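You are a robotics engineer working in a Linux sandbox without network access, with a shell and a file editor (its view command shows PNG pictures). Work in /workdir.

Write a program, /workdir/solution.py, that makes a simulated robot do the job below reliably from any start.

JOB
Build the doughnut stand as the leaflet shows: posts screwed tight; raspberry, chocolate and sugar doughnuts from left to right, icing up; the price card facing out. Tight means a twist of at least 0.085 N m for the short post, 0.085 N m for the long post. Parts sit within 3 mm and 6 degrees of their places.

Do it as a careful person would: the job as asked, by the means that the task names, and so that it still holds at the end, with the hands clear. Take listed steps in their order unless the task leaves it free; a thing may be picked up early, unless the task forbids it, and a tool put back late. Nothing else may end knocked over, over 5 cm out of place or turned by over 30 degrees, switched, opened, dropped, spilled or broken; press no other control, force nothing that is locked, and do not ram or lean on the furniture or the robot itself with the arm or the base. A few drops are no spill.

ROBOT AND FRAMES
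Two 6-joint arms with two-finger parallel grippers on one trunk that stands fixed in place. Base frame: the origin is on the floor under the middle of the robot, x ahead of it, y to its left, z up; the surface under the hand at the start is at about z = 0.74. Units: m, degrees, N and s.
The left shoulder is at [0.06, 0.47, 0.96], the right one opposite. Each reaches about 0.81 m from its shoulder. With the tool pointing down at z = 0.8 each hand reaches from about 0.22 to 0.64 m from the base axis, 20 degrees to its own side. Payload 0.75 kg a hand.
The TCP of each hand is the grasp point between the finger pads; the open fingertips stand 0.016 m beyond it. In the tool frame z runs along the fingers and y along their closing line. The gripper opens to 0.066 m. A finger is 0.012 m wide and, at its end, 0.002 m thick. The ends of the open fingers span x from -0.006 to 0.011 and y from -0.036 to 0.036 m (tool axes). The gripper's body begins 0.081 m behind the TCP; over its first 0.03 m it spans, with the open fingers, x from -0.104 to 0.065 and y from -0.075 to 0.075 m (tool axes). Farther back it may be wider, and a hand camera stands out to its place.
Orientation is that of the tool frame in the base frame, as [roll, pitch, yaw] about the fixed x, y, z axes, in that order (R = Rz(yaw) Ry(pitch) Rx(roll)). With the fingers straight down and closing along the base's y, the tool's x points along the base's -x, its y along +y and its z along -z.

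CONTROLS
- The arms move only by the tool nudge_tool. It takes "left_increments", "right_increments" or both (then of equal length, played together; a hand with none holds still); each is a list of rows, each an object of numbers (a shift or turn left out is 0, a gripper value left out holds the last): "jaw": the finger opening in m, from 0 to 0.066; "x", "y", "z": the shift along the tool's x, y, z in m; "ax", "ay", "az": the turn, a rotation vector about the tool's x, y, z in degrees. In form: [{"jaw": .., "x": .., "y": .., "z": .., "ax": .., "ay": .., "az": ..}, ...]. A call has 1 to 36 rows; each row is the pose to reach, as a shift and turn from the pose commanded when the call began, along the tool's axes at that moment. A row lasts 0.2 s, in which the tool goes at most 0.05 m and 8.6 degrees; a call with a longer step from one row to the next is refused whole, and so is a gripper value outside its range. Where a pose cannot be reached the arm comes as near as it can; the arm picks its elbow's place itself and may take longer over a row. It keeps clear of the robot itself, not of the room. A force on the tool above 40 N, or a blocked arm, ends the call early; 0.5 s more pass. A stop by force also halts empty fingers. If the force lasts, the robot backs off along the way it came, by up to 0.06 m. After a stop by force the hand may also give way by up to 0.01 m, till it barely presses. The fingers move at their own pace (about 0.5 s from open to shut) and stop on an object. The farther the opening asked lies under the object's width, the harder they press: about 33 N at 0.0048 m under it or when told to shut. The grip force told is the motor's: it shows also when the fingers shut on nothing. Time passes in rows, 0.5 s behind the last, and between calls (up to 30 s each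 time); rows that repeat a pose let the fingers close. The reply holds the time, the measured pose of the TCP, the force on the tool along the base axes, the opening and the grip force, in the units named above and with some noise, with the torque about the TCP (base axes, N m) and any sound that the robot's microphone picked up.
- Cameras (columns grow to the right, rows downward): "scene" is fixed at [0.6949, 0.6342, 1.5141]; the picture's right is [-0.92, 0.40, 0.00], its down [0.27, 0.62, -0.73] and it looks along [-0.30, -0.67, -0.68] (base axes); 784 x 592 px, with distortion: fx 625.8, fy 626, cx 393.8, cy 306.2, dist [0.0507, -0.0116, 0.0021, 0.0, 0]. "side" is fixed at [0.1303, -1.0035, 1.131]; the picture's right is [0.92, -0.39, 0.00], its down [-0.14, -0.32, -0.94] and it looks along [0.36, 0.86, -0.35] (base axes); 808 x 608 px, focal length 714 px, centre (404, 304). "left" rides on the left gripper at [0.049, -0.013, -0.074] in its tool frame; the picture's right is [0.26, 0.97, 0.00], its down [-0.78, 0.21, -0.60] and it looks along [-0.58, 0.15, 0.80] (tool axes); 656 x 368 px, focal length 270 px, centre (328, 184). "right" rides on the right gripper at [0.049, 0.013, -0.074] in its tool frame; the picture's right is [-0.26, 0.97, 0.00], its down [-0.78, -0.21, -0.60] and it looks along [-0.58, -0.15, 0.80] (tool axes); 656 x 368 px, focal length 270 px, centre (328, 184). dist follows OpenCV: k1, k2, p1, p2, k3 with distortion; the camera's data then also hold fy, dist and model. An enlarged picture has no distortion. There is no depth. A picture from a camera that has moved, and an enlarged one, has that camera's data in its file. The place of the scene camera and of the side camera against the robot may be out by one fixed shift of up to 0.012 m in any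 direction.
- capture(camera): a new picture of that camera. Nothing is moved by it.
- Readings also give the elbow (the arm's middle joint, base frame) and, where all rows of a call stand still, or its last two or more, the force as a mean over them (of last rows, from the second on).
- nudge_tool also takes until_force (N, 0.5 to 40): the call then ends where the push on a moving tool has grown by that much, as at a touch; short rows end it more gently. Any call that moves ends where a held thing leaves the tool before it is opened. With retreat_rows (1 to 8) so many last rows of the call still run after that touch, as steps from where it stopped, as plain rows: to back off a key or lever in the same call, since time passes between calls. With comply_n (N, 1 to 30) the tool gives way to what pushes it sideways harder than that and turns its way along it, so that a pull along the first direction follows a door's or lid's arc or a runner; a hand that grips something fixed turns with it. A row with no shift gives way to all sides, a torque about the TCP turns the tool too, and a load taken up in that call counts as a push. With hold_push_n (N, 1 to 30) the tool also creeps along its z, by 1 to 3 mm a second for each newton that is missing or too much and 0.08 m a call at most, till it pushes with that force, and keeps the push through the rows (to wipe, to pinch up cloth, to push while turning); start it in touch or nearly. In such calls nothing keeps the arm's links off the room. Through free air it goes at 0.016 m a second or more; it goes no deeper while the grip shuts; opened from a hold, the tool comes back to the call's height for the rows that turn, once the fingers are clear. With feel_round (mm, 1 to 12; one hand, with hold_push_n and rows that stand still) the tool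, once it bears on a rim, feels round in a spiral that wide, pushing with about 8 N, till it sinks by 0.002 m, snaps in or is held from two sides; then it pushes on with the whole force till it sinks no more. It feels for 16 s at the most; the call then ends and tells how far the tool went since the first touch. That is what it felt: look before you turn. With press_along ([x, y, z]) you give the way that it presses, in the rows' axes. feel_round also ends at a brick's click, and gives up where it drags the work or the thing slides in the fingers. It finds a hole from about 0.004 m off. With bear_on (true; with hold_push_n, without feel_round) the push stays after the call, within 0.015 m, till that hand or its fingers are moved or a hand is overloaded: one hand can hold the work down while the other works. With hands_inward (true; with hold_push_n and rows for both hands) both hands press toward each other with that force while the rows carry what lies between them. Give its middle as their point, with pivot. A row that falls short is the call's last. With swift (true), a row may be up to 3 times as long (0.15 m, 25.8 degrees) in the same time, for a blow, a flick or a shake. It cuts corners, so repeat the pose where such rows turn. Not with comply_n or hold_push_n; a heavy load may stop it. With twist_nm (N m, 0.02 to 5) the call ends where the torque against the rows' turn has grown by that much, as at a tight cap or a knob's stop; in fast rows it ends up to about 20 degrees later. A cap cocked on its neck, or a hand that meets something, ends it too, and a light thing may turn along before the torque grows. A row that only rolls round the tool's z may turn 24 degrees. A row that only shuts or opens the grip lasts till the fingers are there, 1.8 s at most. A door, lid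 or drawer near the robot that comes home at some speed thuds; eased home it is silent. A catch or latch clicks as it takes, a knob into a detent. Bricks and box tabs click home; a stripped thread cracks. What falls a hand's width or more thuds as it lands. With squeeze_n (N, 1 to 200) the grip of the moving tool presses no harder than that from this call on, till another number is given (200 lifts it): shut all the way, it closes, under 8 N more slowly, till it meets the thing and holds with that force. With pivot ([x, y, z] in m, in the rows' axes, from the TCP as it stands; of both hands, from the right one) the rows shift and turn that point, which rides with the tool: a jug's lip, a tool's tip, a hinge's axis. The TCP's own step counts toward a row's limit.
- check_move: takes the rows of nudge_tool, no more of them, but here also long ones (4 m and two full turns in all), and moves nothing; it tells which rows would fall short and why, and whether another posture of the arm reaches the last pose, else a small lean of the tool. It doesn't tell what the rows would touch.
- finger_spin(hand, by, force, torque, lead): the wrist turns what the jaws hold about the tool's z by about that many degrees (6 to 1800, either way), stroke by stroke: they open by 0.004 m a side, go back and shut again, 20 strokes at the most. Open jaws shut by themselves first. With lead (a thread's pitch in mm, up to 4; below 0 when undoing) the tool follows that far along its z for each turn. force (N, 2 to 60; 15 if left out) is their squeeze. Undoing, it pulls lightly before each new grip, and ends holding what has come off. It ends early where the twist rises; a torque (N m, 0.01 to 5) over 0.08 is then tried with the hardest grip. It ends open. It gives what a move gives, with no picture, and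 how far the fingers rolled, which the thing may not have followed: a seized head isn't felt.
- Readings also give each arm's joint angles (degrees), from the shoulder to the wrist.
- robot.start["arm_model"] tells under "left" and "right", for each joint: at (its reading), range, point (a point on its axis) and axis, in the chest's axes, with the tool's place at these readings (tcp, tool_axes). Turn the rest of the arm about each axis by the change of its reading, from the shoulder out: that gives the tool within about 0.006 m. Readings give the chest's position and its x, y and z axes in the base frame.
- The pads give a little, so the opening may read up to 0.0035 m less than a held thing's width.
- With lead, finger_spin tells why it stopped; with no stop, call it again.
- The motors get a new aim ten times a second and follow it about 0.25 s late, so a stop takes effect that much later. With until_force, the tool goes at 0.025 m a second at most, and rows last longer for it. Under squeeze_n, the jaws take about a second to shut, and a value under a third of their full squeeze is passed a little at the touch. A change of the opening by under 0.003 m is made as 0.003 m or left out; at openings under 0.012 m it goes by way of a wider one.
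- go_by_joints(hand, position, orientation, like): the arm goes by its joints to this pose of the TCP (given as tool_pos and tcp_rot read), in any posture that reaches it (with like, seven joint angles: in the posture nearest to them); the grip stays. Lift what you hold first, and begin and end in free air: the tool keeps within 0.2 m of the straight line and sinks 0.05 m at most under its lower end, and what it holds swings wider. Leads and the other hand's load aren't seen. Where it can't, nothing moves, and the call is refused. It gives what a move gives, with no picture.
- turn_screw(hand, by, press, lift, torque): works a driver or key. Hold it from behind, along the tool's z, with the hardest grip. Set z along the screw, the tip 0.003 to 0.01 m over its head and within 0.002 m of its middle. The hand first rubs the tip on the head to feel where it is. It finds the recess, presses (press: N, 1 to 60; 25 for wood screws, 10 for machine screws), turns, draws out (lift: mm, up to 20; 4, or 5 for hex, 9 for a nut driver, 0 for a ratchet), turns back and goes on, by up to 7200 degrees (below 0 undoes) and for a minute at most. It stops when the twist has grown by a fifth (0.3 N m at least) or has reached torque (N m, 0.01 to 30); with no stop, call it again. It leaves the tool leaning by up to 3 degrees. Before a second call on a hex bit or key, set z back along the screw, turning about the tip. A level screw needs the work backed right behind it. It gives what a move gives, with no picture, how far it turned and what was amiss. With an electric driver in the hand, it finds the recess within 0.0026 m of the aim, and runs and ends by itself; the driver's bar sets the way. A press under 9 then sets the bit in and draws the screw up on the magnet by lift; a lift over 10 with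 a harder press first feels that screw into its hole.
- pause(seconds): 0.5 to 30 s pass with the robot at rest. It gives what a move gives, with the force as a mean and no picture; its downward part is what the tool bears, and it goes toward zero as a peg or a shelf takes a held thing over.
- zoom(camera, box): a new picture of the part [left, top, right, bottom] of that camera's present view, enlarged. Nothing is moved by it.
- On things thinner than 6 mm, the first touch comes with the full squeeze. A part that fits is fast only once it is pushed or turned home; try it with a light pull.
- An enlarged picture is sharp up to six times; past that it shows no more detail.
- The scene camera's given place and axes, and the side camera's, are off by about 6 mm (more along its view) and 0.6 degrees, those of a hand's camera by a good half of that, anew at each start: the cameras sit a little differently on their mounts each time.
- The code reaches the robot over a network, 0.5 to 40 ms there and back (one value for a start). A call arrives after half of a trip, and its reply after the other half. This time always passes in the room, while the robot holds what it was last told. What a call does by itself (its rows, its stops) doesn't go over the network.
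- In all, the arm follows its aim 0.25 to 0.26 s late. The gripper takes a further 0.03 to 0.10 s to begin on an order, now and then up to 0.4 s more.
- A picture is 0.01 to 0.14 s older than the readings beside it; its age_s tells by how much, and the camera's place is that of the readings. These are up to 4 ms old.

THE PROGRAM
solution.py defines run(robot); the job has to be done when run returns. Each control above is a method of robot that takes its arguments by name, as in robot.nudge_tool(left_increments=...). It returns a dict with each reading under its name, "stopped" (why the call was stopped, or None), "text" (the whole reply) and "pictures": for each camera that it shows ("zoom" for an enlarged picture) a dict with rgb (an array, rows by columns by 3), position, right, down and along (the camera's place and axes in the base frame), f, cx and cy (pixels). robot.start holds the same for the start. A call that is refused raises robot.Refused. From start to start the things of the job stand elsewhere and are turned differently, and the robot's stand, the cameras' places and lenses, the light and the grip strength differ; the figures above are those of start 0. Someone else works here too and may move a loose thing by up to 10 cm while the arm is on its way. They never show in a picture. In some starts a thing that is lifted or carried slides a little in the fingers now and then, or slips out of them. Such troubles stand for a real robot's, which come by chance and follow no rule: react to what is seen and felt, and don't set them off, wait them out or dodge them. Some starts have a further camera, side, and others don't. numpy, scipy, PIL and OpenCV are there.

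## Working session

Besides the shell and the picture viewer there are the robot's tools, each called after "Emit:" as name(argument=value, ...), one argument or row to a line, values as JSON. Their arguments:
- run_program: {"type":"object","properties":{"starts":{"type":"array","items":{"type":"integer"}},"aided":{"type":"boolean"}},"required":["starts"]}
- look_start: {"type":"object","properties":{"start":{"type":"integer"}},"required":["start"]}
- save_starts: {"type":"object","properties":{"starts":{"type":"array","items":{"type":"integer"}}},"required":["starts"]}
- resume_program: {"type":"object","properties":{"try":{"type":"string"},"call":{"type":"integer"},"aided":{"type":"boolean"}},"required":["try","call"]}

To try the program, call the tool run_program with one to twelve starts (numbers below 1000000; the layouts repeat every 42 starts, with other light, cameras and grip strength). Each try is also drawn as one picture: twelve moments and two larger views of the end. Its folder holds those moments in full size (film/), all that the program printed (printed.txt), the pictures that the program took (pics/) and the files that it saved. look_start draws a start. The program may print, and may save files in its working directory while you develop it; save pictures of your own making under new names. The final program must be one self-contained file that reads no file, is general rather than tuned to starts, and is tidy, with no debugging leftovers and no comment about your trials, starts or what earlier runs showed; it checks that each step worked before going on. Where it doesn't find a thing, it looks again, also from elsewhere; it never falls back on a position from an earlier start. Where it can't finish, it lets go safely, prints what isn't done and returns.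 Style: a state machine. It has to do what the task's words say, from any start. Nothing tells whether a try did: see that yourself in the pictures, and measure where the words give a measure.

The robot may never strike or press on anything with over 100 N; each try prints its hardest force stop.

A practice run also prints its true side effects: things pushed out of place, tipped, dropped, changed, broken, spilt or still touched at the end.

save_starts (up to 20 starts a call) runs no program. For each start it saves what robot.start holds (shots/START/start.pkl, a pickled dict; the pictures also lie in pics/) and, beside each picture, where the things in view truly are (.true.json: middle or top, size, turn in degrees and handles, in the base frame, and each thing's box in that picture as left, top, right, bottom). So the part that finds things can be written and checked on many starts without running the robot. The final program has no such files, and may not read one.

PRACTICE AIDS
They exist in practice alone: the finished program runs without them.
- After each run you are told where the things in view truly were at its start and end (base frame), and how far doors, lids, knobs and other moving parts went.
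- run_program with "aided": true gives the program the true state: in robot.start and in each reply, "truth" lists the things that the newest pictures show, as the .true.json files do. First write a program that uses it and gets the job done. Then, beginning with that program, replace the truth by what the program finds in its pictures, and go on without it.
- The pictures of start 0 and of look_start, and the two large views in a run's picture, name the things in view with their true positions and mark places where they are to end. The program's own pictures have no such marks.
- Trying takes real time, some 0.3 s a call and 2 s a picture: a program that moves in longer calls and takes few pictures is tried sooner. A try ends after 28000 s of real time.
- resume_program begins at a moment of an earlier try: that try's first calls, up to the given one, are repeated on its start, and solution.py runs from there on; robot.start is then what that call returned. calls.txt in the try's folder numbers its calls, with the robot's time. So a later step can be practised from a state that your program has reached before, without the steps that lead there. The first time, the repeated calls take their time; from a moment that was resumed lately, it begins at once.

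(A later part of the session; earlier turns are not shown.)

```bash
cd /workdir && wc -l src/*.py && cat src/10_head.py src/20_geom.py
```

```text
   36 src/10_head.py
   75 src/20_geom.py
  244 src/30_arm.py
   84 src/35_room.py
  174 src/40_view.py
  159 src/45_atlas.py
  126 src/50_stand.py
   93 src/55_calib.py
   73 src/58_things.py
  109 src/60_bench.py
 1173 total
"""Builds the doughnut stand of the leaflet."""
import cv2
import numpy as np
from scipy import ndimage
from scipy.optimize import least_squares
from scipy.spatial.transform import Rotation

# ---------------------------------------------------------------- the parts (m)
TABLE = 0.740
TRAY = TABLE + 0.006
SLAB = np.array([0.270, 0.130, 0.025])
MARBLE = TABLE + 0.028
# Places on the stand: origin in the middle of the marble's top, -y towards the customer.
STUDS = np.array([[-0.085, 0.022, 0.0], [0.0, 0.022, 0.0], [0.085, 0.022, 0.0]])
STUD_HEIGHT = 0.017
SLOT = np.array([0.0, -0.048, 0.0])
BRASS = np.array([0.074, 0.012, 0.011])
SLOT_FLOOR = 0.005
DISC_RADIUS, DISC_HEIGHT = 0.029, 0.009
RING_RADIUS, RING_HEIGHT = 0.029, 0.021
POST_RADIUS, FERRULE = 0.007, 0.007
POST_LENGTHS = {"short post": 0.085, "long post": 0.105}
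CARD = np.array([0.060, 0.003, 0.046])
RACK, RACK_HOLES, RACK_FLOOR = np.array([0.180, 0.060, 0.030]), (-0.06, 0.0, 0.06), 0.008
HOLDER, HOLDER_FLOOR = np.array([0.076, 0.052, 0.012]), 0.012
LEAFLET, LEAFLET_LEAN = np.array([0.43, 0.30]), 0.25
# What goes on each stud, from left to right as the customer sees it.
POSTS = ("short post", "long post", "short post")
FLAVOURS, RING_COUNTS = ("raspberry", "chocolate", "sugar"), (3, 4, 3)
UP = np.array([0.0, 0.0, 1.0])


class Setback(Exception):
    """A step did not work out; the state machine looks again and repeats it."""


# ---------------------------------------------------------------- geometry
def rot_y(degrees):
    c, s = np.cos(np.radians(degrees)), np.sin(np.radians(degrees))
    return np.array([[c, 0.0, s], [0.0, 1.0, 0.0], [-s, 0.0, c]])


def rot_z(degrees):
    c, s = np.cos(np.radians(degrees)), np.sin(np.radians(degrees))
    return np.array([[c, -s, 0.0], [s, c, 0.0], [0.0, 0.0, 1.0]])


def pose(position=(0.0, 0.0, 0.0), rotation=None):
    matrix = np.eye(4)
    matrix[:3, 3] = position
    if rotation is not None:
        matrix[:3, :3] = rotation
    return matrix


def inverse(frame):
    return pose(-frame[:3, :3].T @ frame[:3, 3], frame[:3, :3].T)


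def apply(frame, points):
    return np.asarray(points, float) @ frame[:3, :3].T + frame[:3, 3]


def shifted(frame, shift):
    return pose(frame[:3, 3] + shift, frame[:3, :3])


def from_twist(twist):
    """Pose from a shift (m) and a rotation vector (degrees)."""
    return pose(twist[:3], cv2.Rodrigues(np.radians(np.asarray(twist[3:6], float)))[0])


def to_twist(frame):
    return np.r_[frame[:3, 3], Rotation.from_matrix(frame[:3, :3]).as_rotvec(degrees=True)]


def heading(vector):
    return np.degrees(np.arctan2(vector[1], vector[0]))


def wrap(degrees):
    return (degrees + 180.0) % 360.0 - 180.0


def lean(axis):
    """Angle between an axis and the vertical."""
    return np.degrees(np.arccos(min(1.0, abs(axis[2]))))


def flat_distance(a, b):
    return np.linalg.norm(np.asarray(a)[..., :2] - np.asarray(b)[..., :2], axis=-1)


def tool_rotation(azimuth, tilt=0.0):
    """Fingers down, leaning by tilt towards azimuth, closing level and across it."""
    return rot_z(azimuth) @ rot_y(180.0 - tilt)


def lathe(profile, sides=48):
    """Points of a round body from its (radius, height) profile."""
    turn = np.linspace(0.0, 2 * np.pi, sides, endpoint=False)
    return np.array([[r * np.cos(a), r * np.sin(a), z] for r, z in profile for a in turn])


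def block(low, high, step=np.inf):
    """Points on the surface of a box, at most step apart."""
    axes = [np.linspace(a, b, max(2, int(np.ceil((b - a) / step)) + 1)) for a, b in zip(low, high)]
    points = np.stack(np.meshgrid(*axes, indexing="ij"), -1).reshape(-1, 3)
    return points[(np.isclose(points, low) | np.isclose(points, high)).any(1)]
```

```bash
cd /workdir && cat src/30_arm.py src/35_room.py
```

```text
# ---------------------------------------------------------------- the arms
SHOULDERS = {"left": np.array([0.06, 0.47, 0.96]), "right": np.array([0.06, -0.47, 0.96])}
UPPER_ARM = np.array([0.06, 0.0, 0.30])
FOREARM, HAND_LENGTH = 0.30, 0.1998
JOINT_LOW = np.array([-110.0, -60.0, 22.0, -100.0, 8.0, -168.0])
JOINT_HIGH = np.array([110.0, 66.0, 165.0, 100.0, 121.0, 168.0])
WIDE_OPEN = 0.066
HAND_FOCAL, HAND_PICTURE = 270.0, np.array([656, 368])
FINGERTIP = np.array([0.0015, 0.0, 0.016])
# Cross sections of a finger: z, lowest x, highest x, inner and outer y beyond the half opening.
FINGER = np.array([[0.016, -0.004, 0.007, 0.0, 0.002], [-0.025, -0.019, 0.016, 0.0035, 0.020],
                   [-0.045, -0.028, 0.028, 0.005, 0.026], [-0.068, -0.021, 0.020, 0.007, 0.026]])
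HAND_BODY = np.vstack([block((-0.020, -0.075, -0.097), (0.020, 0.075, -0.074), 0.014),
                       block((0.038, -0.025, -0.092), (0.062, 0.025, -0.070), 0.014),
                       block((-0.116, -0.025, -0.135), (-0.060, 0.025, -0.095), 0.018),
                       block((-0.040, -0.030, -0.200), (0.040, 0.030, -0.100), 0.030)])


def finger_section(row, side, opening):
    z, x0, x1, y0, y1 = row
    return [[x, side * (opening / 2 + y), z] for x in (x0, (x0 + x1) / 2, x1) for y in (y0, y1)]


def hand_points(opening):
    """Points all over the hand, in the tool frame."""
    rows = [[np.interp(-z, -FINGER[:, 0], column) for column in FINGER.T]
            for z in np.linspace(FINGER[0, 0], FINGER[-1, 0], 13)]
    return np.vstack([HAND_BODY] + [finger_section(row, side, opening) for row in rows for side in (-1, 1)])


class Arm:
    """One arm, with a model of its joint errors and of its joints' friction.

    Poses are true poses in the base frame; joints are in the terms of the readings.
    """

    def __init__(self, robot, hand):
        self.robot, self.hand = robot, hand
        self.side = 1.0 if hand == "right" else -1.0
        self.shoulder = SHOULDERS[hand]
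        self.errors = np.zeros(15)          # joint offsets, gravity flex, camera mount
        self.lag_trim = np.zeros((6, 2))    # learnt part of the lag, by joint and direction
        self.command = None                 # joints last commanded; None when not known
        self.load = None                    # points of the held thing, in the tool frame
        self.table_tint = None
        self.take_reading(robot.start)
        self.jaw = self.opening
        self.nominal_mount = inverse(self.forward(self.q)) @ picture_pose(robot.start["pictures"][hand])

    # ---- model
    def chain(self, q):
        turned = rot_z(self.side * q[0])
        upper = turned @ rot_y(q[1])
        fore = upper @ rot_y(q[2])
        rolled = fore @ rot_z(self.side * q[3])
        tool = rolled @ rot_y(q[4]) @ rot_z(self.side * q[5])
        elbow = self.shoulder + upper @ UPPER_ARM
        wrist = elbow + fore[:, 2] * FOREARM
        points = np.array([self.shoulder, self.shoulder, elbow, wrist, wrist, wrist])
        axes = np.array([self.side * UP, turned[:, 1], turned[:, 1], self.side * fore[:, 2], rolled[:, 1],
                         self.side * tool[:, 2]])
        return pose(wrist + tool[:, 2] * HAND_LENGTH, tool), points, axes

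    def forward(self, q):
        return self.chain(q)[0]

    def backward(self, tool):
        wrist = tool[:3, 3] - tool[:3, 2] * HAND_LENGTH - self.shoulder
        span, upper = np.linalg.norm(wrist), np.linalg.norm(UPPER_ARM)
        if not 0.1 < span < upper + FOREARM:
            return None
        at_shoulder = np.degrees(np.arccos((upper ** 2 + span ** 2 - FOREARM ** 2) / (2 * upper * span)))
        at_wrist = np.degrees(np.arccos((FOREARM ** 2 + span ** 2 - upper ** 2) / (2 * FOREARM * span)))
        slope = heading((wrist[2], np.hypot(wrist[0], wrist[1])))
        lift = slope - at_shoulder - heading(UPPER_ARM[[2, 0]])
        rest = (rot_z(heading(wrist)) @ rot_y(slope + at_wrist)).T @ tool[:3, :3]
        return np.array([self.side * heading(wrist), lift, slope + at_wrist - lift, self.side * heading(rest[:, 2]),
                         np.degrees(np.arccos(np.clip(rest[2, 2], -1, 1))),
                         self.side * heading((-rest[2, 0], rest[2, 1]))])

    @staticmethod
    def weight_torques(q):
        """Rough torques of the arm's own weight about the shoulder, the elbow and the wrist (N m)."""
        upper = np.linalg.norm(UPPER_ARM) * np.sin(np.radians(q[1] + heading(UPPER_ARM[[2, 0]])))
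        fore = FOREARM * np.sin(np.radians(q[1] + q[2]))
        hand = 0.08 * np.sin(np.radians(q[1] + q[2] + q[4] * np.sign(np.cos(np.radians(q[3])))))
        return 7.85 * np.array([2.5 * upper + 1.5 * fore + hand, 1.5 * fore + hand, hand])

    def joint_errors(self, q, errors):
        total = errors[:6].copy()
        total[[1, 2, 4]] += errors[6:9] * self.weight_torques(q)
        return total

    def tool_at(self, q, errors=None):
        return self.forward(q + self.joint_errors(q, self.errors if errors is None else errors))

    def mount(self, errors=None):
        return self.nominal_mount @ from_twist((self.errors if errors is None else errors)[9:])

    def joints_for(self, tool):
        """The readings at which the tool truly has this pose, or None if it is out of reach."""
        q = self.backward(tool)
        if q is None:
            return None
        q = q - self.joint_errors(q - self.joint_errors(q, self.errors), self.errors)
        return q if np.all(q > JOINT_LOW) and np.all(q < JOINT_HIGH) else None

    @property
    def tool(self):
        return self.tool_at(self.q)

    def bearing(self, place):
        return heading(np.asarray(place)[:2] - self.shoulder[:2])

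    def take_reading(self, reply):
        """Fuses the rounded joint angles with the finer readings of the tool and the elbow."""
        q = np.delete(np.array(reply[self.hand + "_joint angles"], float), 2)
        turn = Rotation.from_euler("xyz", reply[self.hand + "_tcp_rot"], degrees=True).as_matrix()
        tool, points, axes = self.chain(q)
        at_tool = np.radians(np.cross(axes, tool[:3, 3] - points).T)
        at_elbow = np.radians(np.cross(axes, points[2] - points).T) * (np.arange(6) < 2)
        metre = 700.0
        slopes = np.vstack([np.eye(6), axes.T, metre * at_tool, metre * at_elbow])
        misses = np.r_[np.zeros(6), to_twist(pose(rotation=turn @ tool[:3, :3].T))[3:],
                       metre * (reply[self.hand + "_tool_pos"] - tool[:3, 3]),
                       metre * (reply[self.hand + "_elbow"] - points[2])]
        self.q = q + np.linalg.lstsq(slopes, misses, rcond=None)[0]
        self.opening = reply[self.hand + "_opening"]
        self.reply = reply

    # ---- motion
    def lag(self, q, way):
        """How far each joint ends from its command when it moves the given way (-1, 0 or 1)."""
        shoulder, elbow, wrist = self.weight_torques(q)
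        sag = np.array([0.0, 0.165 * shoulder, 0.15 * elbow, 0.0, 0.1 + 0.3 * wrist, 0.0])
        friction = np.array([0.30, 0.108 * abs(shoulder), 0.42, 0.18, 0.22, 0.40])
        trim = np.where(way == 0, self.lag_trim.mean(1), self.lag_trim[np.arange(6), (way > 0).astype(int)])
        return sag - way * friction + trim

    def sync(self):
        """Makes the commanded pose known again, without moving."""
        command = self.q - self.lag(self.q, np.zeros(6))
        command[2] = max(command[2], JOINT_LOW[2] - 6.0)
        tool = self.forward(command)
        self.take_reading(self.robot.go_by_joints(
            hand=self.hand, position=tool[:3, 3].tolist(), like=np.insert(command, 2, 0.0).tolist(),
            orientation=Rotation.from_matrix(tool[:3, :3]).as_euler("xyz", degrees=True).tolist()))
        self.command = command

    def nudge(self, twists, **options):
        rows = [dict(zip(("x", "y", "z", "ax", "ay", "az"), map(float, twist)), jaw=float(self.jaw))
                for twist in twists]
        self.take_reading(self.robot.nudge_tool(**{self.hand + "_increments": rows}, **options))

    def send(self, commands, **options):
        """Plays joint commands, a row each, with rows put in between where a step is too long."""
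        if self.command is None:
            self.sync()
        rows = [self.command]
        for command in commands:
            step = to_twist(inverse(self.forward(rows[-1])) @ self.forward(command))
            parts = int(max(np.linalg.norm(step[:3]) / 0.045, np.linalg.norm(step[3:]) / 8.0)) + 1
            rows += list(np.linspace(rows[-1], command, parts + 1)[1:])
        for first in range(1, len(rows), 36):
            origin = inverse(self.forward(self.command))
            batch = rows[first:first + 36]
            self.nudge([to_twist(origin @ self.forward(row)) for row in batch], **options)
            self.command = batch[-1]
            if self.reply["stopped"]:
                self.command = None
                raise Setback(f"the {self.hand} arm was stopped: {self.reply['stopped']}")

    def follow(self, path, learn=True, rest=0):
        """Leads the joints along a path, commanding each ahead by its friction."""
        if self.command is None:
            self.sync()
        way, anchor, commands = np.zeros(6), self.q.copy(), []
        for q in path:
            moving = np.abs(q - anchor) > (0.04, 0.07, 0.08, 0.1, 0.1, 0.3)
            way = np.where(moving, np.sign(q - anchor), way)
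            anchor = np.where(moving, q, anchor)
            commands.append(q - self.lag(q, way))
        self.send(commands + commands[-1:] * rest)
        miss = self.q - path[-1]
        if learn and np.abs(miss).max() < 2.0:
            for joint in np.flatnonzero(way):
                self.lag_trim[joint, int(way[joint] > 0)] += 0.4 * miss[joint]
            self.lag_trim = np.clip(self.lag_trim, -0.7, 0.7)

    def line_path(self, start, goal, speed):
        """Joints along a straight line of the tool, a row apart; None if a part is out of reach."""
        twist = to_twist(inverse(start) @ goal)
        rows = int(max(np.linalg.norm(twist[:3]) / (0.2 * speed), np.linalg.norm(twist[3:]) / 5.0)) + 1
        path = [self.joints_for(start @ from_twist(twist * (row + 1) / rows)) for row in range(rows)]
        return None if any(q is None for q in path) else path

    def line(self, goal, speed=0.05, **options):
        path = self.line_path(self.tool, goal, speed)
        if path is None:
            raise Setback(f"a pose is out of the {self.hand} arm's reach")
        self.follow(path, **options)

    def glide(self, corners, speed=0.2):
        """Runs through joint corners with a soft start and a soft stop."""
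        corners = np.array([self.q] + list(corners))
        tools = [self.forward(q) for q in corners]
        steps = [to_twist(inverse(a) @ b) for a, b in zip(tools, tools[1:])]
        rows = np.cumsum([0.0] + [max(np.linalg.norm(step[:3]) / (0.2 * speed), np.linalg.norm(step[3:]) / 7.5,
                                      np.abs(turn).max() / 7.5, 1e-3)
                                  for step, turn in zip(steps, np.diff(corners, axis=0))])
        count = int(np.ceil(rows[-1])) + 3
        paces = np.minimum(1.0, np.minimum(np.arange(1, count + 1), np.arange(count, 0, -1)) / 3.0)
        stations = np.cumsum(paces) / paces.sum() * rows[-1]
        self.follow([np.array([np.interp(s, rows, column) for column in corners.T]) for s in stations], rest=1)

    def settle(self, goal, point=FINGERTIP, level=0.0007, height=0.001, tries=8):
        """Corrects the pose until a point of the tool is within the tolerances of its place."""
        for _ in range(tries):
            miss = apply(self.tool, point) - apply(goal, point)
            if np.hypot(miss[0], miss[1]) <= level and abs(miss[2]) <= height:
                return True
            self.line(goal)
        return False

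    def grip(self, opening, squeeze=200, rows=3):
        """Sets the fingers while the arm stands still."""
        self.jaw = opening
        self.send([self.q - self.lag(self.q, np.zeros(6))] * rows, squeeze_n=squeeze)

    # ---- the hand's camera
    def look(self):
        return View(self.robot.capture(camera=self.hand)["pictures"][self.hand], self)

    def close_up(self, points, margin=0.012):
        """An enlarged picture of the part of the view that holds these points."""
        local = apply(inverse(self.tool @ self.mount()), points)
        pixels = local[:, :2] / local[:, 2:] * HAND_FOCAL + HAND_PICTURE / 2
        extent = np.ptp(pixels, axis=0) + 2 * margin * HAND_FOCAL / local[:, 2].min()
        size = HAND_PICTURE * np.clip(np.max(extent / HAND_PICTURE), 0.2, 1.0)
        corner = np.clip((pixels.max(0) + pixels.min(0) - size) / 2, 0, HAND_PICTURE - size)
        box = [int(edge) for edge in np.r_[corner, corner + size]]
        return View(self.robot.zoom(camera=self.hand, box=box)["pictures"]["zoom"], self)


# ---------------------------------------------------------------- keeping clear
def prism(centre, top, half=(0.0, 0.0), radius=0.0, yaw=0.0, slope=0.0):
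    """An obstacle from the table up to top: a box grown by radius, leaning along its x by slope."""
    return np.array([centre[0], centre[1], top, half[0], half[1], radius,
                     np.cos(np.radians(yaw)), np.sin(np.radians(yaw)), slope])


def clearance(points, obstacles):
    """The least distance from points (..., n, 3) to the obstacles; below zero inside one."""
    if not len(obstacles):
        return np.full(points.shape[:-2], 1.0)
    x, y, top, half_x, half_y, radius, cos, sin, slope = np.array(obstacles, np.float32).T
    points = points.astype(np.float32)
    dx, dy, z = points[..., 0:1] - x, points[..., 1:2] - y, points[..., 2:3]
    along = np.abs(dx * cos + dy * sin - slope * (z - TABLE)) - half_x
    across = np.abs(dy * cos - dx * sin) - half_y
    beside = np.hypot(np.maximum(along, 0), np.maximum(across, 0)) + np.minimum(np.maximum(along, across), 0) - radius
    gap = np.hypot(np.maximum(beside, 0), np.maximum(z - top, 0)) + np.minimum(np.maximum(beside, z - top), 0)
    return gap.min(axis=(-1, -2))


GROUND = prism((0.5, 0.0), TRAY, (2.0, 2.0))


def moving_points(arm):
    points = hand_points(arm.opening)
    return points if arm.load is None else np.vstack([points, arm.load])


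def raised(arm, tool, height):
    """Joints for this pose lifted to a height, drawn in towards the shoulder as far as that needs."""
    inward = np.r_[arm.shoulder[:2] - tool[:2, 3], 0.0] / flat_distance(arm.shoulder, tool[:3, 3])
    for pull in np.arange(0.0, 0.2, 0.01):
        q = arm.joints_for(shifted(tool, pull * inward + max(0.0, height - tool[2, 3]) * UP))
        if q is not None:
            return q
    return None


def route_clearance(arm, corners, obstacles):
    """By how much a route keeps more than its due distance, which is less near its two ends."""
    points, route = moving_points(arm), [arm.q]
    for corner in corners:
        route += list(np.linspace(route[-1], corner, int(np.abs(corner - route[-1]).max() / 2.0) + 2)[1:])
    tools = [arm.tool_at(q) for q in route]
    gaps = np.array([clearance(apply(tool, points), obstacles) for tool in tools])
    places = np.array([tool[:3, 3] for tool in tools])
    due = np.full(len(route), 0.025)
    for end in (0, -1):
        due = np.minimum(due, gaps[end] - 0.003 + 0.2 * np.maximum(np.linalg.norm(places - places[end], axis=1) - 0.04, 0))
    return np.min(gaps - due)


def travel(arm, goal, obstacles, speed=0.2):
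    """Takes the arm to these joints by the lowest route that is clear."""
    obstacles, routes = list(obstacles) + [GROUND], []
    for height in (0.0, 0.82, 0.86, 0.90, 0.94, 0.98, 1.04, 1.10):
        corners = [raised(arm, arm.tool, height), raised(arm, arm.tool_at(goal), height), goal] if height else [goal]
        if any(corner is None for corner in corners):
            continue
        routes.append((route_clearance(arm, corners, obstacles), corners))
        if routes[-1][0] >= 0:
            break
    spare, corners = max(routes, key=lambda route: route[0])
    if spare < -0.015:
        raise Setback(f"the {arm.hand} arm has no clear route")
    arm.glide(corners, speed)


def tool_seeing(arm, target, distance, rotation, row=110):
    """The tool pose with this rotation from which the target shows in the given row, midway across."""
    ray = np.array([0.0, (row - 184) / 270, 1.0])
    return pose(target - rotation @ apply(arm.mount(), distance * ray / np.linalg.norm(ray)), rotation)


def viewpoint(arm, target, distance, turn=0.0):
    """Joints from which the hand's camera looks at the target as steeply as the arm's reach allows."""
    for tilt in (-10, 0, 10, 20, 30, 40, 50):
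        q = arm.joints_for(tool_seeing(arm, target, distance, tool_rotation(arm.bearing(target), tilt) @ rot_z(turn)))
        if q is not None:
            return q
    raise Setback(f"the {arm.hand} arm cannot look there")
```

```bash
cd /workdir && cat src/40_view.py src/45_atlas.py
```

```text
# ---------------------------------------------------------------- pictures
TABLE_TINT = np.array([-0.16, -0.08])   # log(red / green) and log(blue / green) of the table in white light


def picture_pose(picture):
    u, _, v = np.linalg.svd(np.array([picture["right"], picture["down"], picture["along"]], float).T)
    return pose(picture["position"], u @ v)


def ramp(values, zero, one):
    return np.clip((values - zero) / (one - zero), 0.0, 1.0)


class View:
    """A picture without distortion, with its camera's pose and a colour class for each pixel."""

    def __init__(self, picture, arm=None):
        self.rgb = np.asarray(picture["rgb"])
        self.focal = picture["f"]
        self.centre = np.array([picture["cx"], picture["cy"]]) - 0.5
        self.read_pose = picture_pose(picture)
        self.arm = arm
        if arm:
            self.q, self.opening = arm.q.copy(), arm.opening
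        self.smooth = cv2.GaussianBlur(self.rgb.astype(np.float32), (0, 0), 0.8)
        self.open = self.beside_fingers() if arm else np.ones(self.rgb.shape[:2], np.float32)
        self.classify()

    def pose_with(self, errors):
        creep = inverse(self.arm.forward(self.q)) @ self.read_pose
        return self.arm.tool_at(self.q, errors) @ creep @ from_twist(errors[9:])

    @property
    def pose(self):
        return self.pose_with(self.arm.errors) if self.arm else self.read_pose

    def project(self, points, camera=None):
        local = apply(inverse(self.pose if camera is None else camera), points)
        return local[..., :2] / np.maximum(local[..., 2:], 1e-3) * self.focal + self.centre

    def on_plane(self, pixels, height):
        """Where the rays through these pixels meet a level plane."""
        camera = self.pose
        flat = (np.asarray(pixels, float) - self.centre) / self.focal
        rays = np.concatenate([flat, np.ones(flat.shape[:-1] + (1,))], -1) @ camera[:3, :3].T
        return camera[:3, 3] + rays * (height - camera[2, 3]) / np.minimum(rays[..., 2:], -1e-3)

    def sample(self, image, pixels):
        pixels = np.clip(pixels, -1e4, 1e4).astype(np.float32)
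        return cv2.remap(image, pixels[..., 0], pixels[..., 1], cv2.INTER_LINEAR)

    def sight_of(self, points):
        """The pixels of a grid of points, and a weight for each: near, steep and unhidden counts most."""
        camera = self.pose
        pixels, rays = self.project(points, camera), points - camera[:3, 3]
        distance = np.linalg.norm(rays, axis=-1)
        weight = self.sample(self.open, pixels) * ramp(-rays[..., 2] / distance, 0.35, 0.9) / (distance + 0.1) ** 2
        return pixels.astype(np.float32), weight.astype(np.float32)

    def beside_fingers(self):
        mask = np.ones(self.rgb.shape[:2], np.uint8)
        for side in (-1, 1):
            for near, far in zip(FINGER, FINGER[1:]):
                corners = finger_section(near, side, self.opening) + finger_section(far, side, self.opening)
                pixels = self.project(corners, self.arm.mount())
                cv2.fillConvexPoly(mask, cv2.convexHull(np.clip(pixels, -2e4, 2e4).astype(np.int32)), 0)
        margin = int(self.focal * (0.015 if self.arm.errors.any() else 0.06))
        return cv2.erode(mask, np.ones((2 * margin + 1,) * 2, np.uint8)).astype(np.float32)

    def classify(self):
        """Rates every pixel, after taking out the colour cast that the table shows."""
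        logs = np.log(self.smooth + 4.0)
        tint = np.stack([logs[..., 0] - logs[..., 1], logs[..., 2] - logs[..., 1]], -1)
        greenish = ((tint.sum(-1) < -0.13) & (np.abs(tint[..., 0] - tint[..., 1] + 0.05) < 0.33) & (tint[..., 0] < 0.04)
                    & (self.smooth[..., 1] > 60) & (self.open > 0))
        known = self.arm.table_tint if self.arm else None
        if greenish.mean() > (0.25 if known is not None else 0.02):
            known = np.r_[np.median(tint[greenish], axis=0), np.median(self.smooth[..., 1][greenish])]
        elif known is None:
            known = np.r_[TABLE_TINT, 130.0]
        if self.arm:
            self.arm.table_tint = known
        self.red, self.blue = np.moveaxis((tint - known[:2] + TABLE_TINT).astype(np.float32), -1, 0)
        self.light = self.smooth[..., 1] / np.float32(known[2])
        green, warmth = -(self.red + self.blue) / 2, self.red - self.blue
        self.table = (ramp(green, 0.045, 0.075) * ramp(warmth, 0.14, 0.08) * ramp(warmth, -0.38, -0.30)
                      * ramp(self.light, 0.25, 0.35))
        self.tray = ramp(warmth, -0.33, -0.43) * ramp(self.light, 0.15, 0.25)
        self.ground = np.maximum(self.table, self.tray)
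        self.white = ramp(np.abs(green), 0.07, 0.045) * ramp(np.abs(warmth), 0.2, 0.13) * ramp(self.light, 0.6, 0.8)
        self.warm = ramp(warmth, 0.10, 0.18) * ramp(self.red, -0.04, 0.01)
        self.brass = ramp(self.blue, -0.65, -0.85) * ramp(self.red + 0.4 * self.blue, 0.05, -0.05)
        self.dark = ramp(self.light, 0.72, 0.55) * (1 - self.ground) * ramp(warmth, 0.25, 0.15)
        self.crimson = ramp(self.red, 0.5, 0.8) * ramp(self.blue, -0.15, 0.0) * ramp(self.red + np.log(self.light + 0.01), -0.4, -0.1)


def outline(view, camera, shape, count):
    """Points on the outline of a convex shape, their pixels and the outward normals there."""
    pixels = view.project(shape, camera)
    hull = cv2.convexHull(pixels.astype(np.float32), returnPoints=False)[:, 0]
    after = np.roll(hull, -1)
    edges = pixels[after] - pixels[hull]
    lengths = np.linalg.norm(edges, axis=1) + 1e-9
    ends = np.cumsum(lengths)
    stations = (np.arange(count) + 0.5) / count * ends[-1]
    index = np.searchsorted(ends, stations)
    part = (1 - (ends[index] - stations) / lengths[index])[:, None]
    points = shape[hull[index]] * (1 - part) + shape[after[index]] * part
    normals = edges[index][:, ::-1] * (1, -1) / lengths[index, None]
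    placed = view.project(points, camera)
    outward = np.sign(np.sum(normals * (placed - pixels[hull].mean(0)), axis=1))
    return points, placed, normals * outward[:, None]


def find_edges(view, pixels, normals, reach, inside, outside):
    """Seeks along each normal the step from inside to outside; gives its pixel and whether it is there."""
    band = int(np.clip(view.focal / 45, 6, 14))
    steps = np.arange(-reach - band - 2, reach + band + 2.1, 0.5)
    lines = pixels[:, None] + steps[None, :, None] * normals[:, None]
    within = ndimage.uniform_filter1d(view.sample(inside, lines), band, axis=1)
    without = ndimage.uniform_filter1d(view.sample(outside, lines), band, axis=1)
    shift = band // 2 + 2
    score = np.roll(within, shift, axis=1) * np.roll(without, -shift, axis=1)
    slope = np.linalg.norm(np.gradient(view.sample(view.smooth, lines), axis=1), axis=2)
    slope *= view.sample(view.open, lines) > 0.99
    rating = ramp(score, 0.3, 0.7) * slope * (np.abs(steps) <= reach) * (1 - 0.3 * np.abs(steps) / reach)
    best = np.clip(rating.argmax(1), 1, len(steps) - 2)
    each = np.arange(len(pixels))
    before, peak, after = (slope[each, best + k] for k in (-1, 0, 1))
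    fine = np.clip(0.5 * (before - after) / np.minimum(before - 2 * peak + after, -1e-3), -1, 1)
    return pixels + (steps[best] + 0.5 * fine)[:, None] * normals, rating[each, best] > 1.0


def fit_shape(views, shape, guess, spread, rate, reaches, frame=None, count=120, keep=None):
    """Fits a convex shape's pose to its outlines in the views.

    spread: how far the pose may leave the guess, along and about its own axes (m, degrees).
    rate: gives a view's ratings of the inside and the outside. reaches: search widths (m), wide to narrow.
    frame: gives a view's camera pose in the frame of the fit; the base frame if left out.
    Returns the pose and the share of the outline in view that agrees with it.
    """
    spread, state, support = np.asarray(spread, float), np.zeros(6), 0.0
    cameras = [view.pose if frame is None else frame(view) for view in views]
    ratings = [rate(view) for view in views]
    for reach in reaches:
        placed, found, in_view = guess @ from_twist(state * spread), [], 0
        for view, camera, (inside, outside) in zip(views, cameras, ratings):
            points, pixels, normals = outline(view, inverse(placed) @ camera, shape, count)
            pixel_size = np.linalg.norm(apply(placed, points.mean(0)) - camera[:3, 3]) / view.focal
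            hits, good = find_edges(view, pixels, normals, np.clip(reach / pixel_size, 2, 150), inside, outside)
            wanted = view.sample(view.open, pixels[None])[0] > 0.99
            if keep is not None:
                wanted &= keep(points)
            good &= wanted
            in_view += wanted.sum()
            found.append((view, camera, points[good], hits[good], normals[good] * pixel_size))
        if sum(len(entry[2]) for entry in found) < 10:
            return guess, 0.0
        noise = max(reach / 6, 0.0003)

        def misses(x):
            moved = guess @ from_twist(x * spread)
            return np.concatenate([np.sum((view.project(apply(moved, points), camera) - hits) * scale, axis=1)
                                   for view, camera, points, hits, scale in found])

        def residuals(x):
            scaled = misses(x) / noise
            return np.r_[np.sign(scaled) * np.sqrt(np.log1p(scaled ** 2)), x]

        state = least_squares(residuals, state, method="lm", diff_step=None, max_nfev=120).x
        support = np.sum(np.abs(misses(state)) < max(reach / 2, 0.0008)) / max(in_view, count / 3)
    return guess @ from_twist(state * spread), support


# ---------------------------------------------------------------- the table seen from above
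CELL = 0.004
MAP_X, MAP_Y = np.arange(0.12, 0.96, CELL), np.arange(-0.80, 0.80, CELL)
MAP = np.stack(np.meshgrid(MAP_X, MAP_Y, indexing="ij"), -1)


class Atlas:
    """Views laid over one another on a map of the table."""

    def __init__(self, views):
        self.views, self.layouts = views, {}

    def layout(self, height):
        """For each view the pixels of the map's cells at this height, and how well it sees them."""
        if height not in self.layouts:
            points = np.concatenate([MAP, np.full(MAP.shape[:2] + (1,), height)], -1)
            self.layouts[height] = [view.sight_of(points) for view in self.views]
        return self.layouts[height]

    def coverage(self, height):
        return sum(weight for _, weight in self.layout(height))

    def layer(self, rating, height):
        """The mean of one of the views' ratings, for things at this height."""
        total = sum(view.sample(getattr(view, rating), pixels) * weight
                    for view, (pixels, weight) in zip(self.views, self.layout(height)))
        return total / (self.coverage(height) + 1e-3)

    def nearest(self, place, count):
        """The views that see this place best."""
        weights = [view.sight_of(np.reshape(place, (1, 1, 3)))[1].sum() for view in self.views]
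        return [self.views[k] for k in np.argsort(weights)[::-1][:count]]

    def seen_through(self, point):
        """How many views show the bare table or tray behind this point."""
        return sum(view.sample(view.ground * view.open, view.project(point[None])[None])[0, 0] for view in self.views)


def kernel_grid(half):
    axis = np.arange(-round(half / CELL), round(half / CELL) + 1) * CELL
    return np.stack(np.meshgrid(axis, axis, indexing="ij"), -1)


def box_kernel(size, yaw, half=0.17, offset=(0.0, 0.0)):
    local = kernel_grid(half) @ rot_z(yaw)[:2, :2] - offset
    return np.all(np.abs(local) <= np.asarray(size)[:2] / 2, axis=-1).astype(np.float32)


def border_kernel(size, yaw, half=0.17):
    return box_kernel(size[:2] + 0.05, yaw, half) - box_kernel(size[:2] + 0.016, yaw, half)


def ring_kernel(inner, outer):
    radius = np.linalg.norm(kernel_grid(outer + CELL), axis=-1)
    return (ramp(radius, inner - CELL / 2, inner + CELL / 2) * ramp(radius, outer + CELL / 2, outer - CELL / 2)).astype(np.float32)


def correlate(layer, kernel):
    return cv2.filter2D(layer.astype(np.float32), -1, kernel / kernel.sum(), borderType=cv2.BORDER_CONSTANT)


def peak_of(score):
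    index = np.unravel_index(score.argmax(), score.shape)
    return MAP[index], score[index]


def at_place(layer, places):
    cells = np.rint((np.asarray(places)[..., :2] - MAP[0, 0]) / CELL).astype(int)
    return layer[np.clip(cells[..., 0], 0, len(MAP_X) - 1), np.clip(cells[..., 1], 0, len(MAP_Y) - 1)]


def spot_slab(atlas):
    """Rough pose of the white slab with its brass slot, and a score of the match."""
    white = np.maximum(atlas.layer("white", MARBLE), atlas.layer("brass", MARBLE))
    ground, brass = atlas.layer("ground", MARBLE), atlas.layer("brass", MARBLE + BRASS[2])
    best = (None, 0.0)
    for yaw in range(0, 180, 5):
        shape = (correlate(white - 2 * ground, box_kernel(SLAB, yaw))
                 + 0.5 * correlate(ground - white, border_kernel(SLAB, yaw)))
        for turn in (yaw, yaw - 180):
            slot = correlate(brass, box_kernel(BRASS[:2] + 0.016, turn, 0.09, SLOT[:2]))
            place, score = peak_of(shape * ramp(slot, 0.02, 0.15) + 0.3 * slot)
            if score > best[1]:
                best = (pose(np.r_[place, MARBLE], rot_z(turn)), score)
    return best


def spot_block(atlas, size, inside, allowed):
    """Pose on the table of a block of this size whose top has the given rating, and a score of the match."""
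    ground, best = atlas.layer("ground", TABLE + size[2]), (None, 0.0)
    for yaw in range(-180, 0, 4):
        half = size[0] / 2 + 0.04
        score = correlate(inside, box_kernel(size, yaw, half)) * correlate(ground, border_kernel(size, yaw, half))
        place, score = peak_of(score * allowed)
        if score > best[1]:
            best = (pose(np.r_[place, TABLE], rot_z(yaw)), score)
    return best


def spot_leaflet(atlas):
    """The middle of the leaflet's foot, with x pointing behind it."""
    paper, table = 1 - atlas.layer("ground", TABLE), atlas.layer("table", TABLE)
    size, best = np.array([0.09, LEAFLET[0] - 0.01]), (None, -1.0)
    for yaw in range(-21, 22, 3):
        behind = correlate(paper, box_kernel(size, yaw, 0.26, (size[0] / 2, 0.0)))
        ahead = correlate(table, box_kernel((0.016, size[1]), yaw, 0.26, (-0.008, 0.0)))
        beside = sum(correlate(table, box_kernel((0.02, 0.02), yaw, 0.26, (0.01, side * (size[1] / 2 + 0.012))))
                     for side in (-1, 1))
        place, score = peak_of(behind ** 2 * (ahead + 0.2 * beside) * (np.abs(MAP[..., 1]) < 0.4) * (MAP[..., 0] < 0.84))
        if score > best[1]:
            best = (pose(np.r_[place, TABLE], rot_z(yaw)), score)
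    return best[0]


def largest_patch(layer):
    """The places of the largest connected part of a layer."""
    labels, count = ndimage.label(layer > 0.5)
    return MAP[labels == 1 + np.argmax(np.bincount(labels.ravel())[1:])] if count else MAP[:0, 0]


def spot_tray(atlas):
    places = largest_patch(atlas.layer("tray", TRAY))
    if len(places) < 200:
        raise Setback("the tray is not in sight")
    centre, size, yaw = cv2.minAreaRect(places.astype(np.float32))
    return prism(centre, TRAY, np.array(size) / 2 + CELL / 2, yaw=yaw)


def table_margins(atlas):
    """For each cell of the map, how far it lies inside the table's edges."""
    places = largest_patch(ndimage.grey_closing(atlas.layer("ground", TABLE), 3))
    cells = np.rint((places - MAP[0, 0]) / CELL).astype(np.int32)[:, ::-1]
    top = cv2.fillConvexPoly(np.zeros(MAP.shape[:2], np.uint8), cv2.convexHull(cells), 1)
    return CELL * (ndimage.distance_transform_edt(top) - ndimage.distance_transform_edt(1 - top))


def spot_round_things(atlas, allowed, floor=TRAY - 0.002, backdrop="ground"):
    """Discs and doughnuts on a floor of the given rating, as (kind, place, score)."""
    middle, low = floor + 0.015, floor + 0.006
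    body, beside = ring_kernel(0.013, 0.025), ring_kernel(0.033, 0.041)
    bare = atlas.layer(backdrop, middle)
    light, crimson, warm = (correlate(atlas.layer(rating, middle + 0.004), body)
                            for rating in ("light", "crimson", "warm"))
    rings = correlate(1 - bare, body) ** 2 * (0.3 + 0.7 * correlate(bare, beside)) * ramp(warm + crimson, 0.3, 0.5)
    discs = (correlate(atlas.layer("dark", low), ring_kernel(0.005, 0.025))
             * (0.3 + 0.7 * correlate(atlas.layer(backdrop, low), beside)))
    score, found = np.maximum(rings, discs) * allowed * (atlas.coverage(middle) > 0.5), []
    while score.max() > 0.5:
        place, peak = peak_of(score)
        kind = "disc" if at_place(discs - rings, place) > 0 else flavour_of(at_place(light, place), at_place(crimson, place))
        found.append((kind, place, peak))
        score[flat_distance(MAP, place) < 0.045] = 0.0
    return found


def flavour_of(light, crimson):
    return "raspberry" if crimson > 0.08 else "sugar" if light > 0.95 else "chocolate"
```

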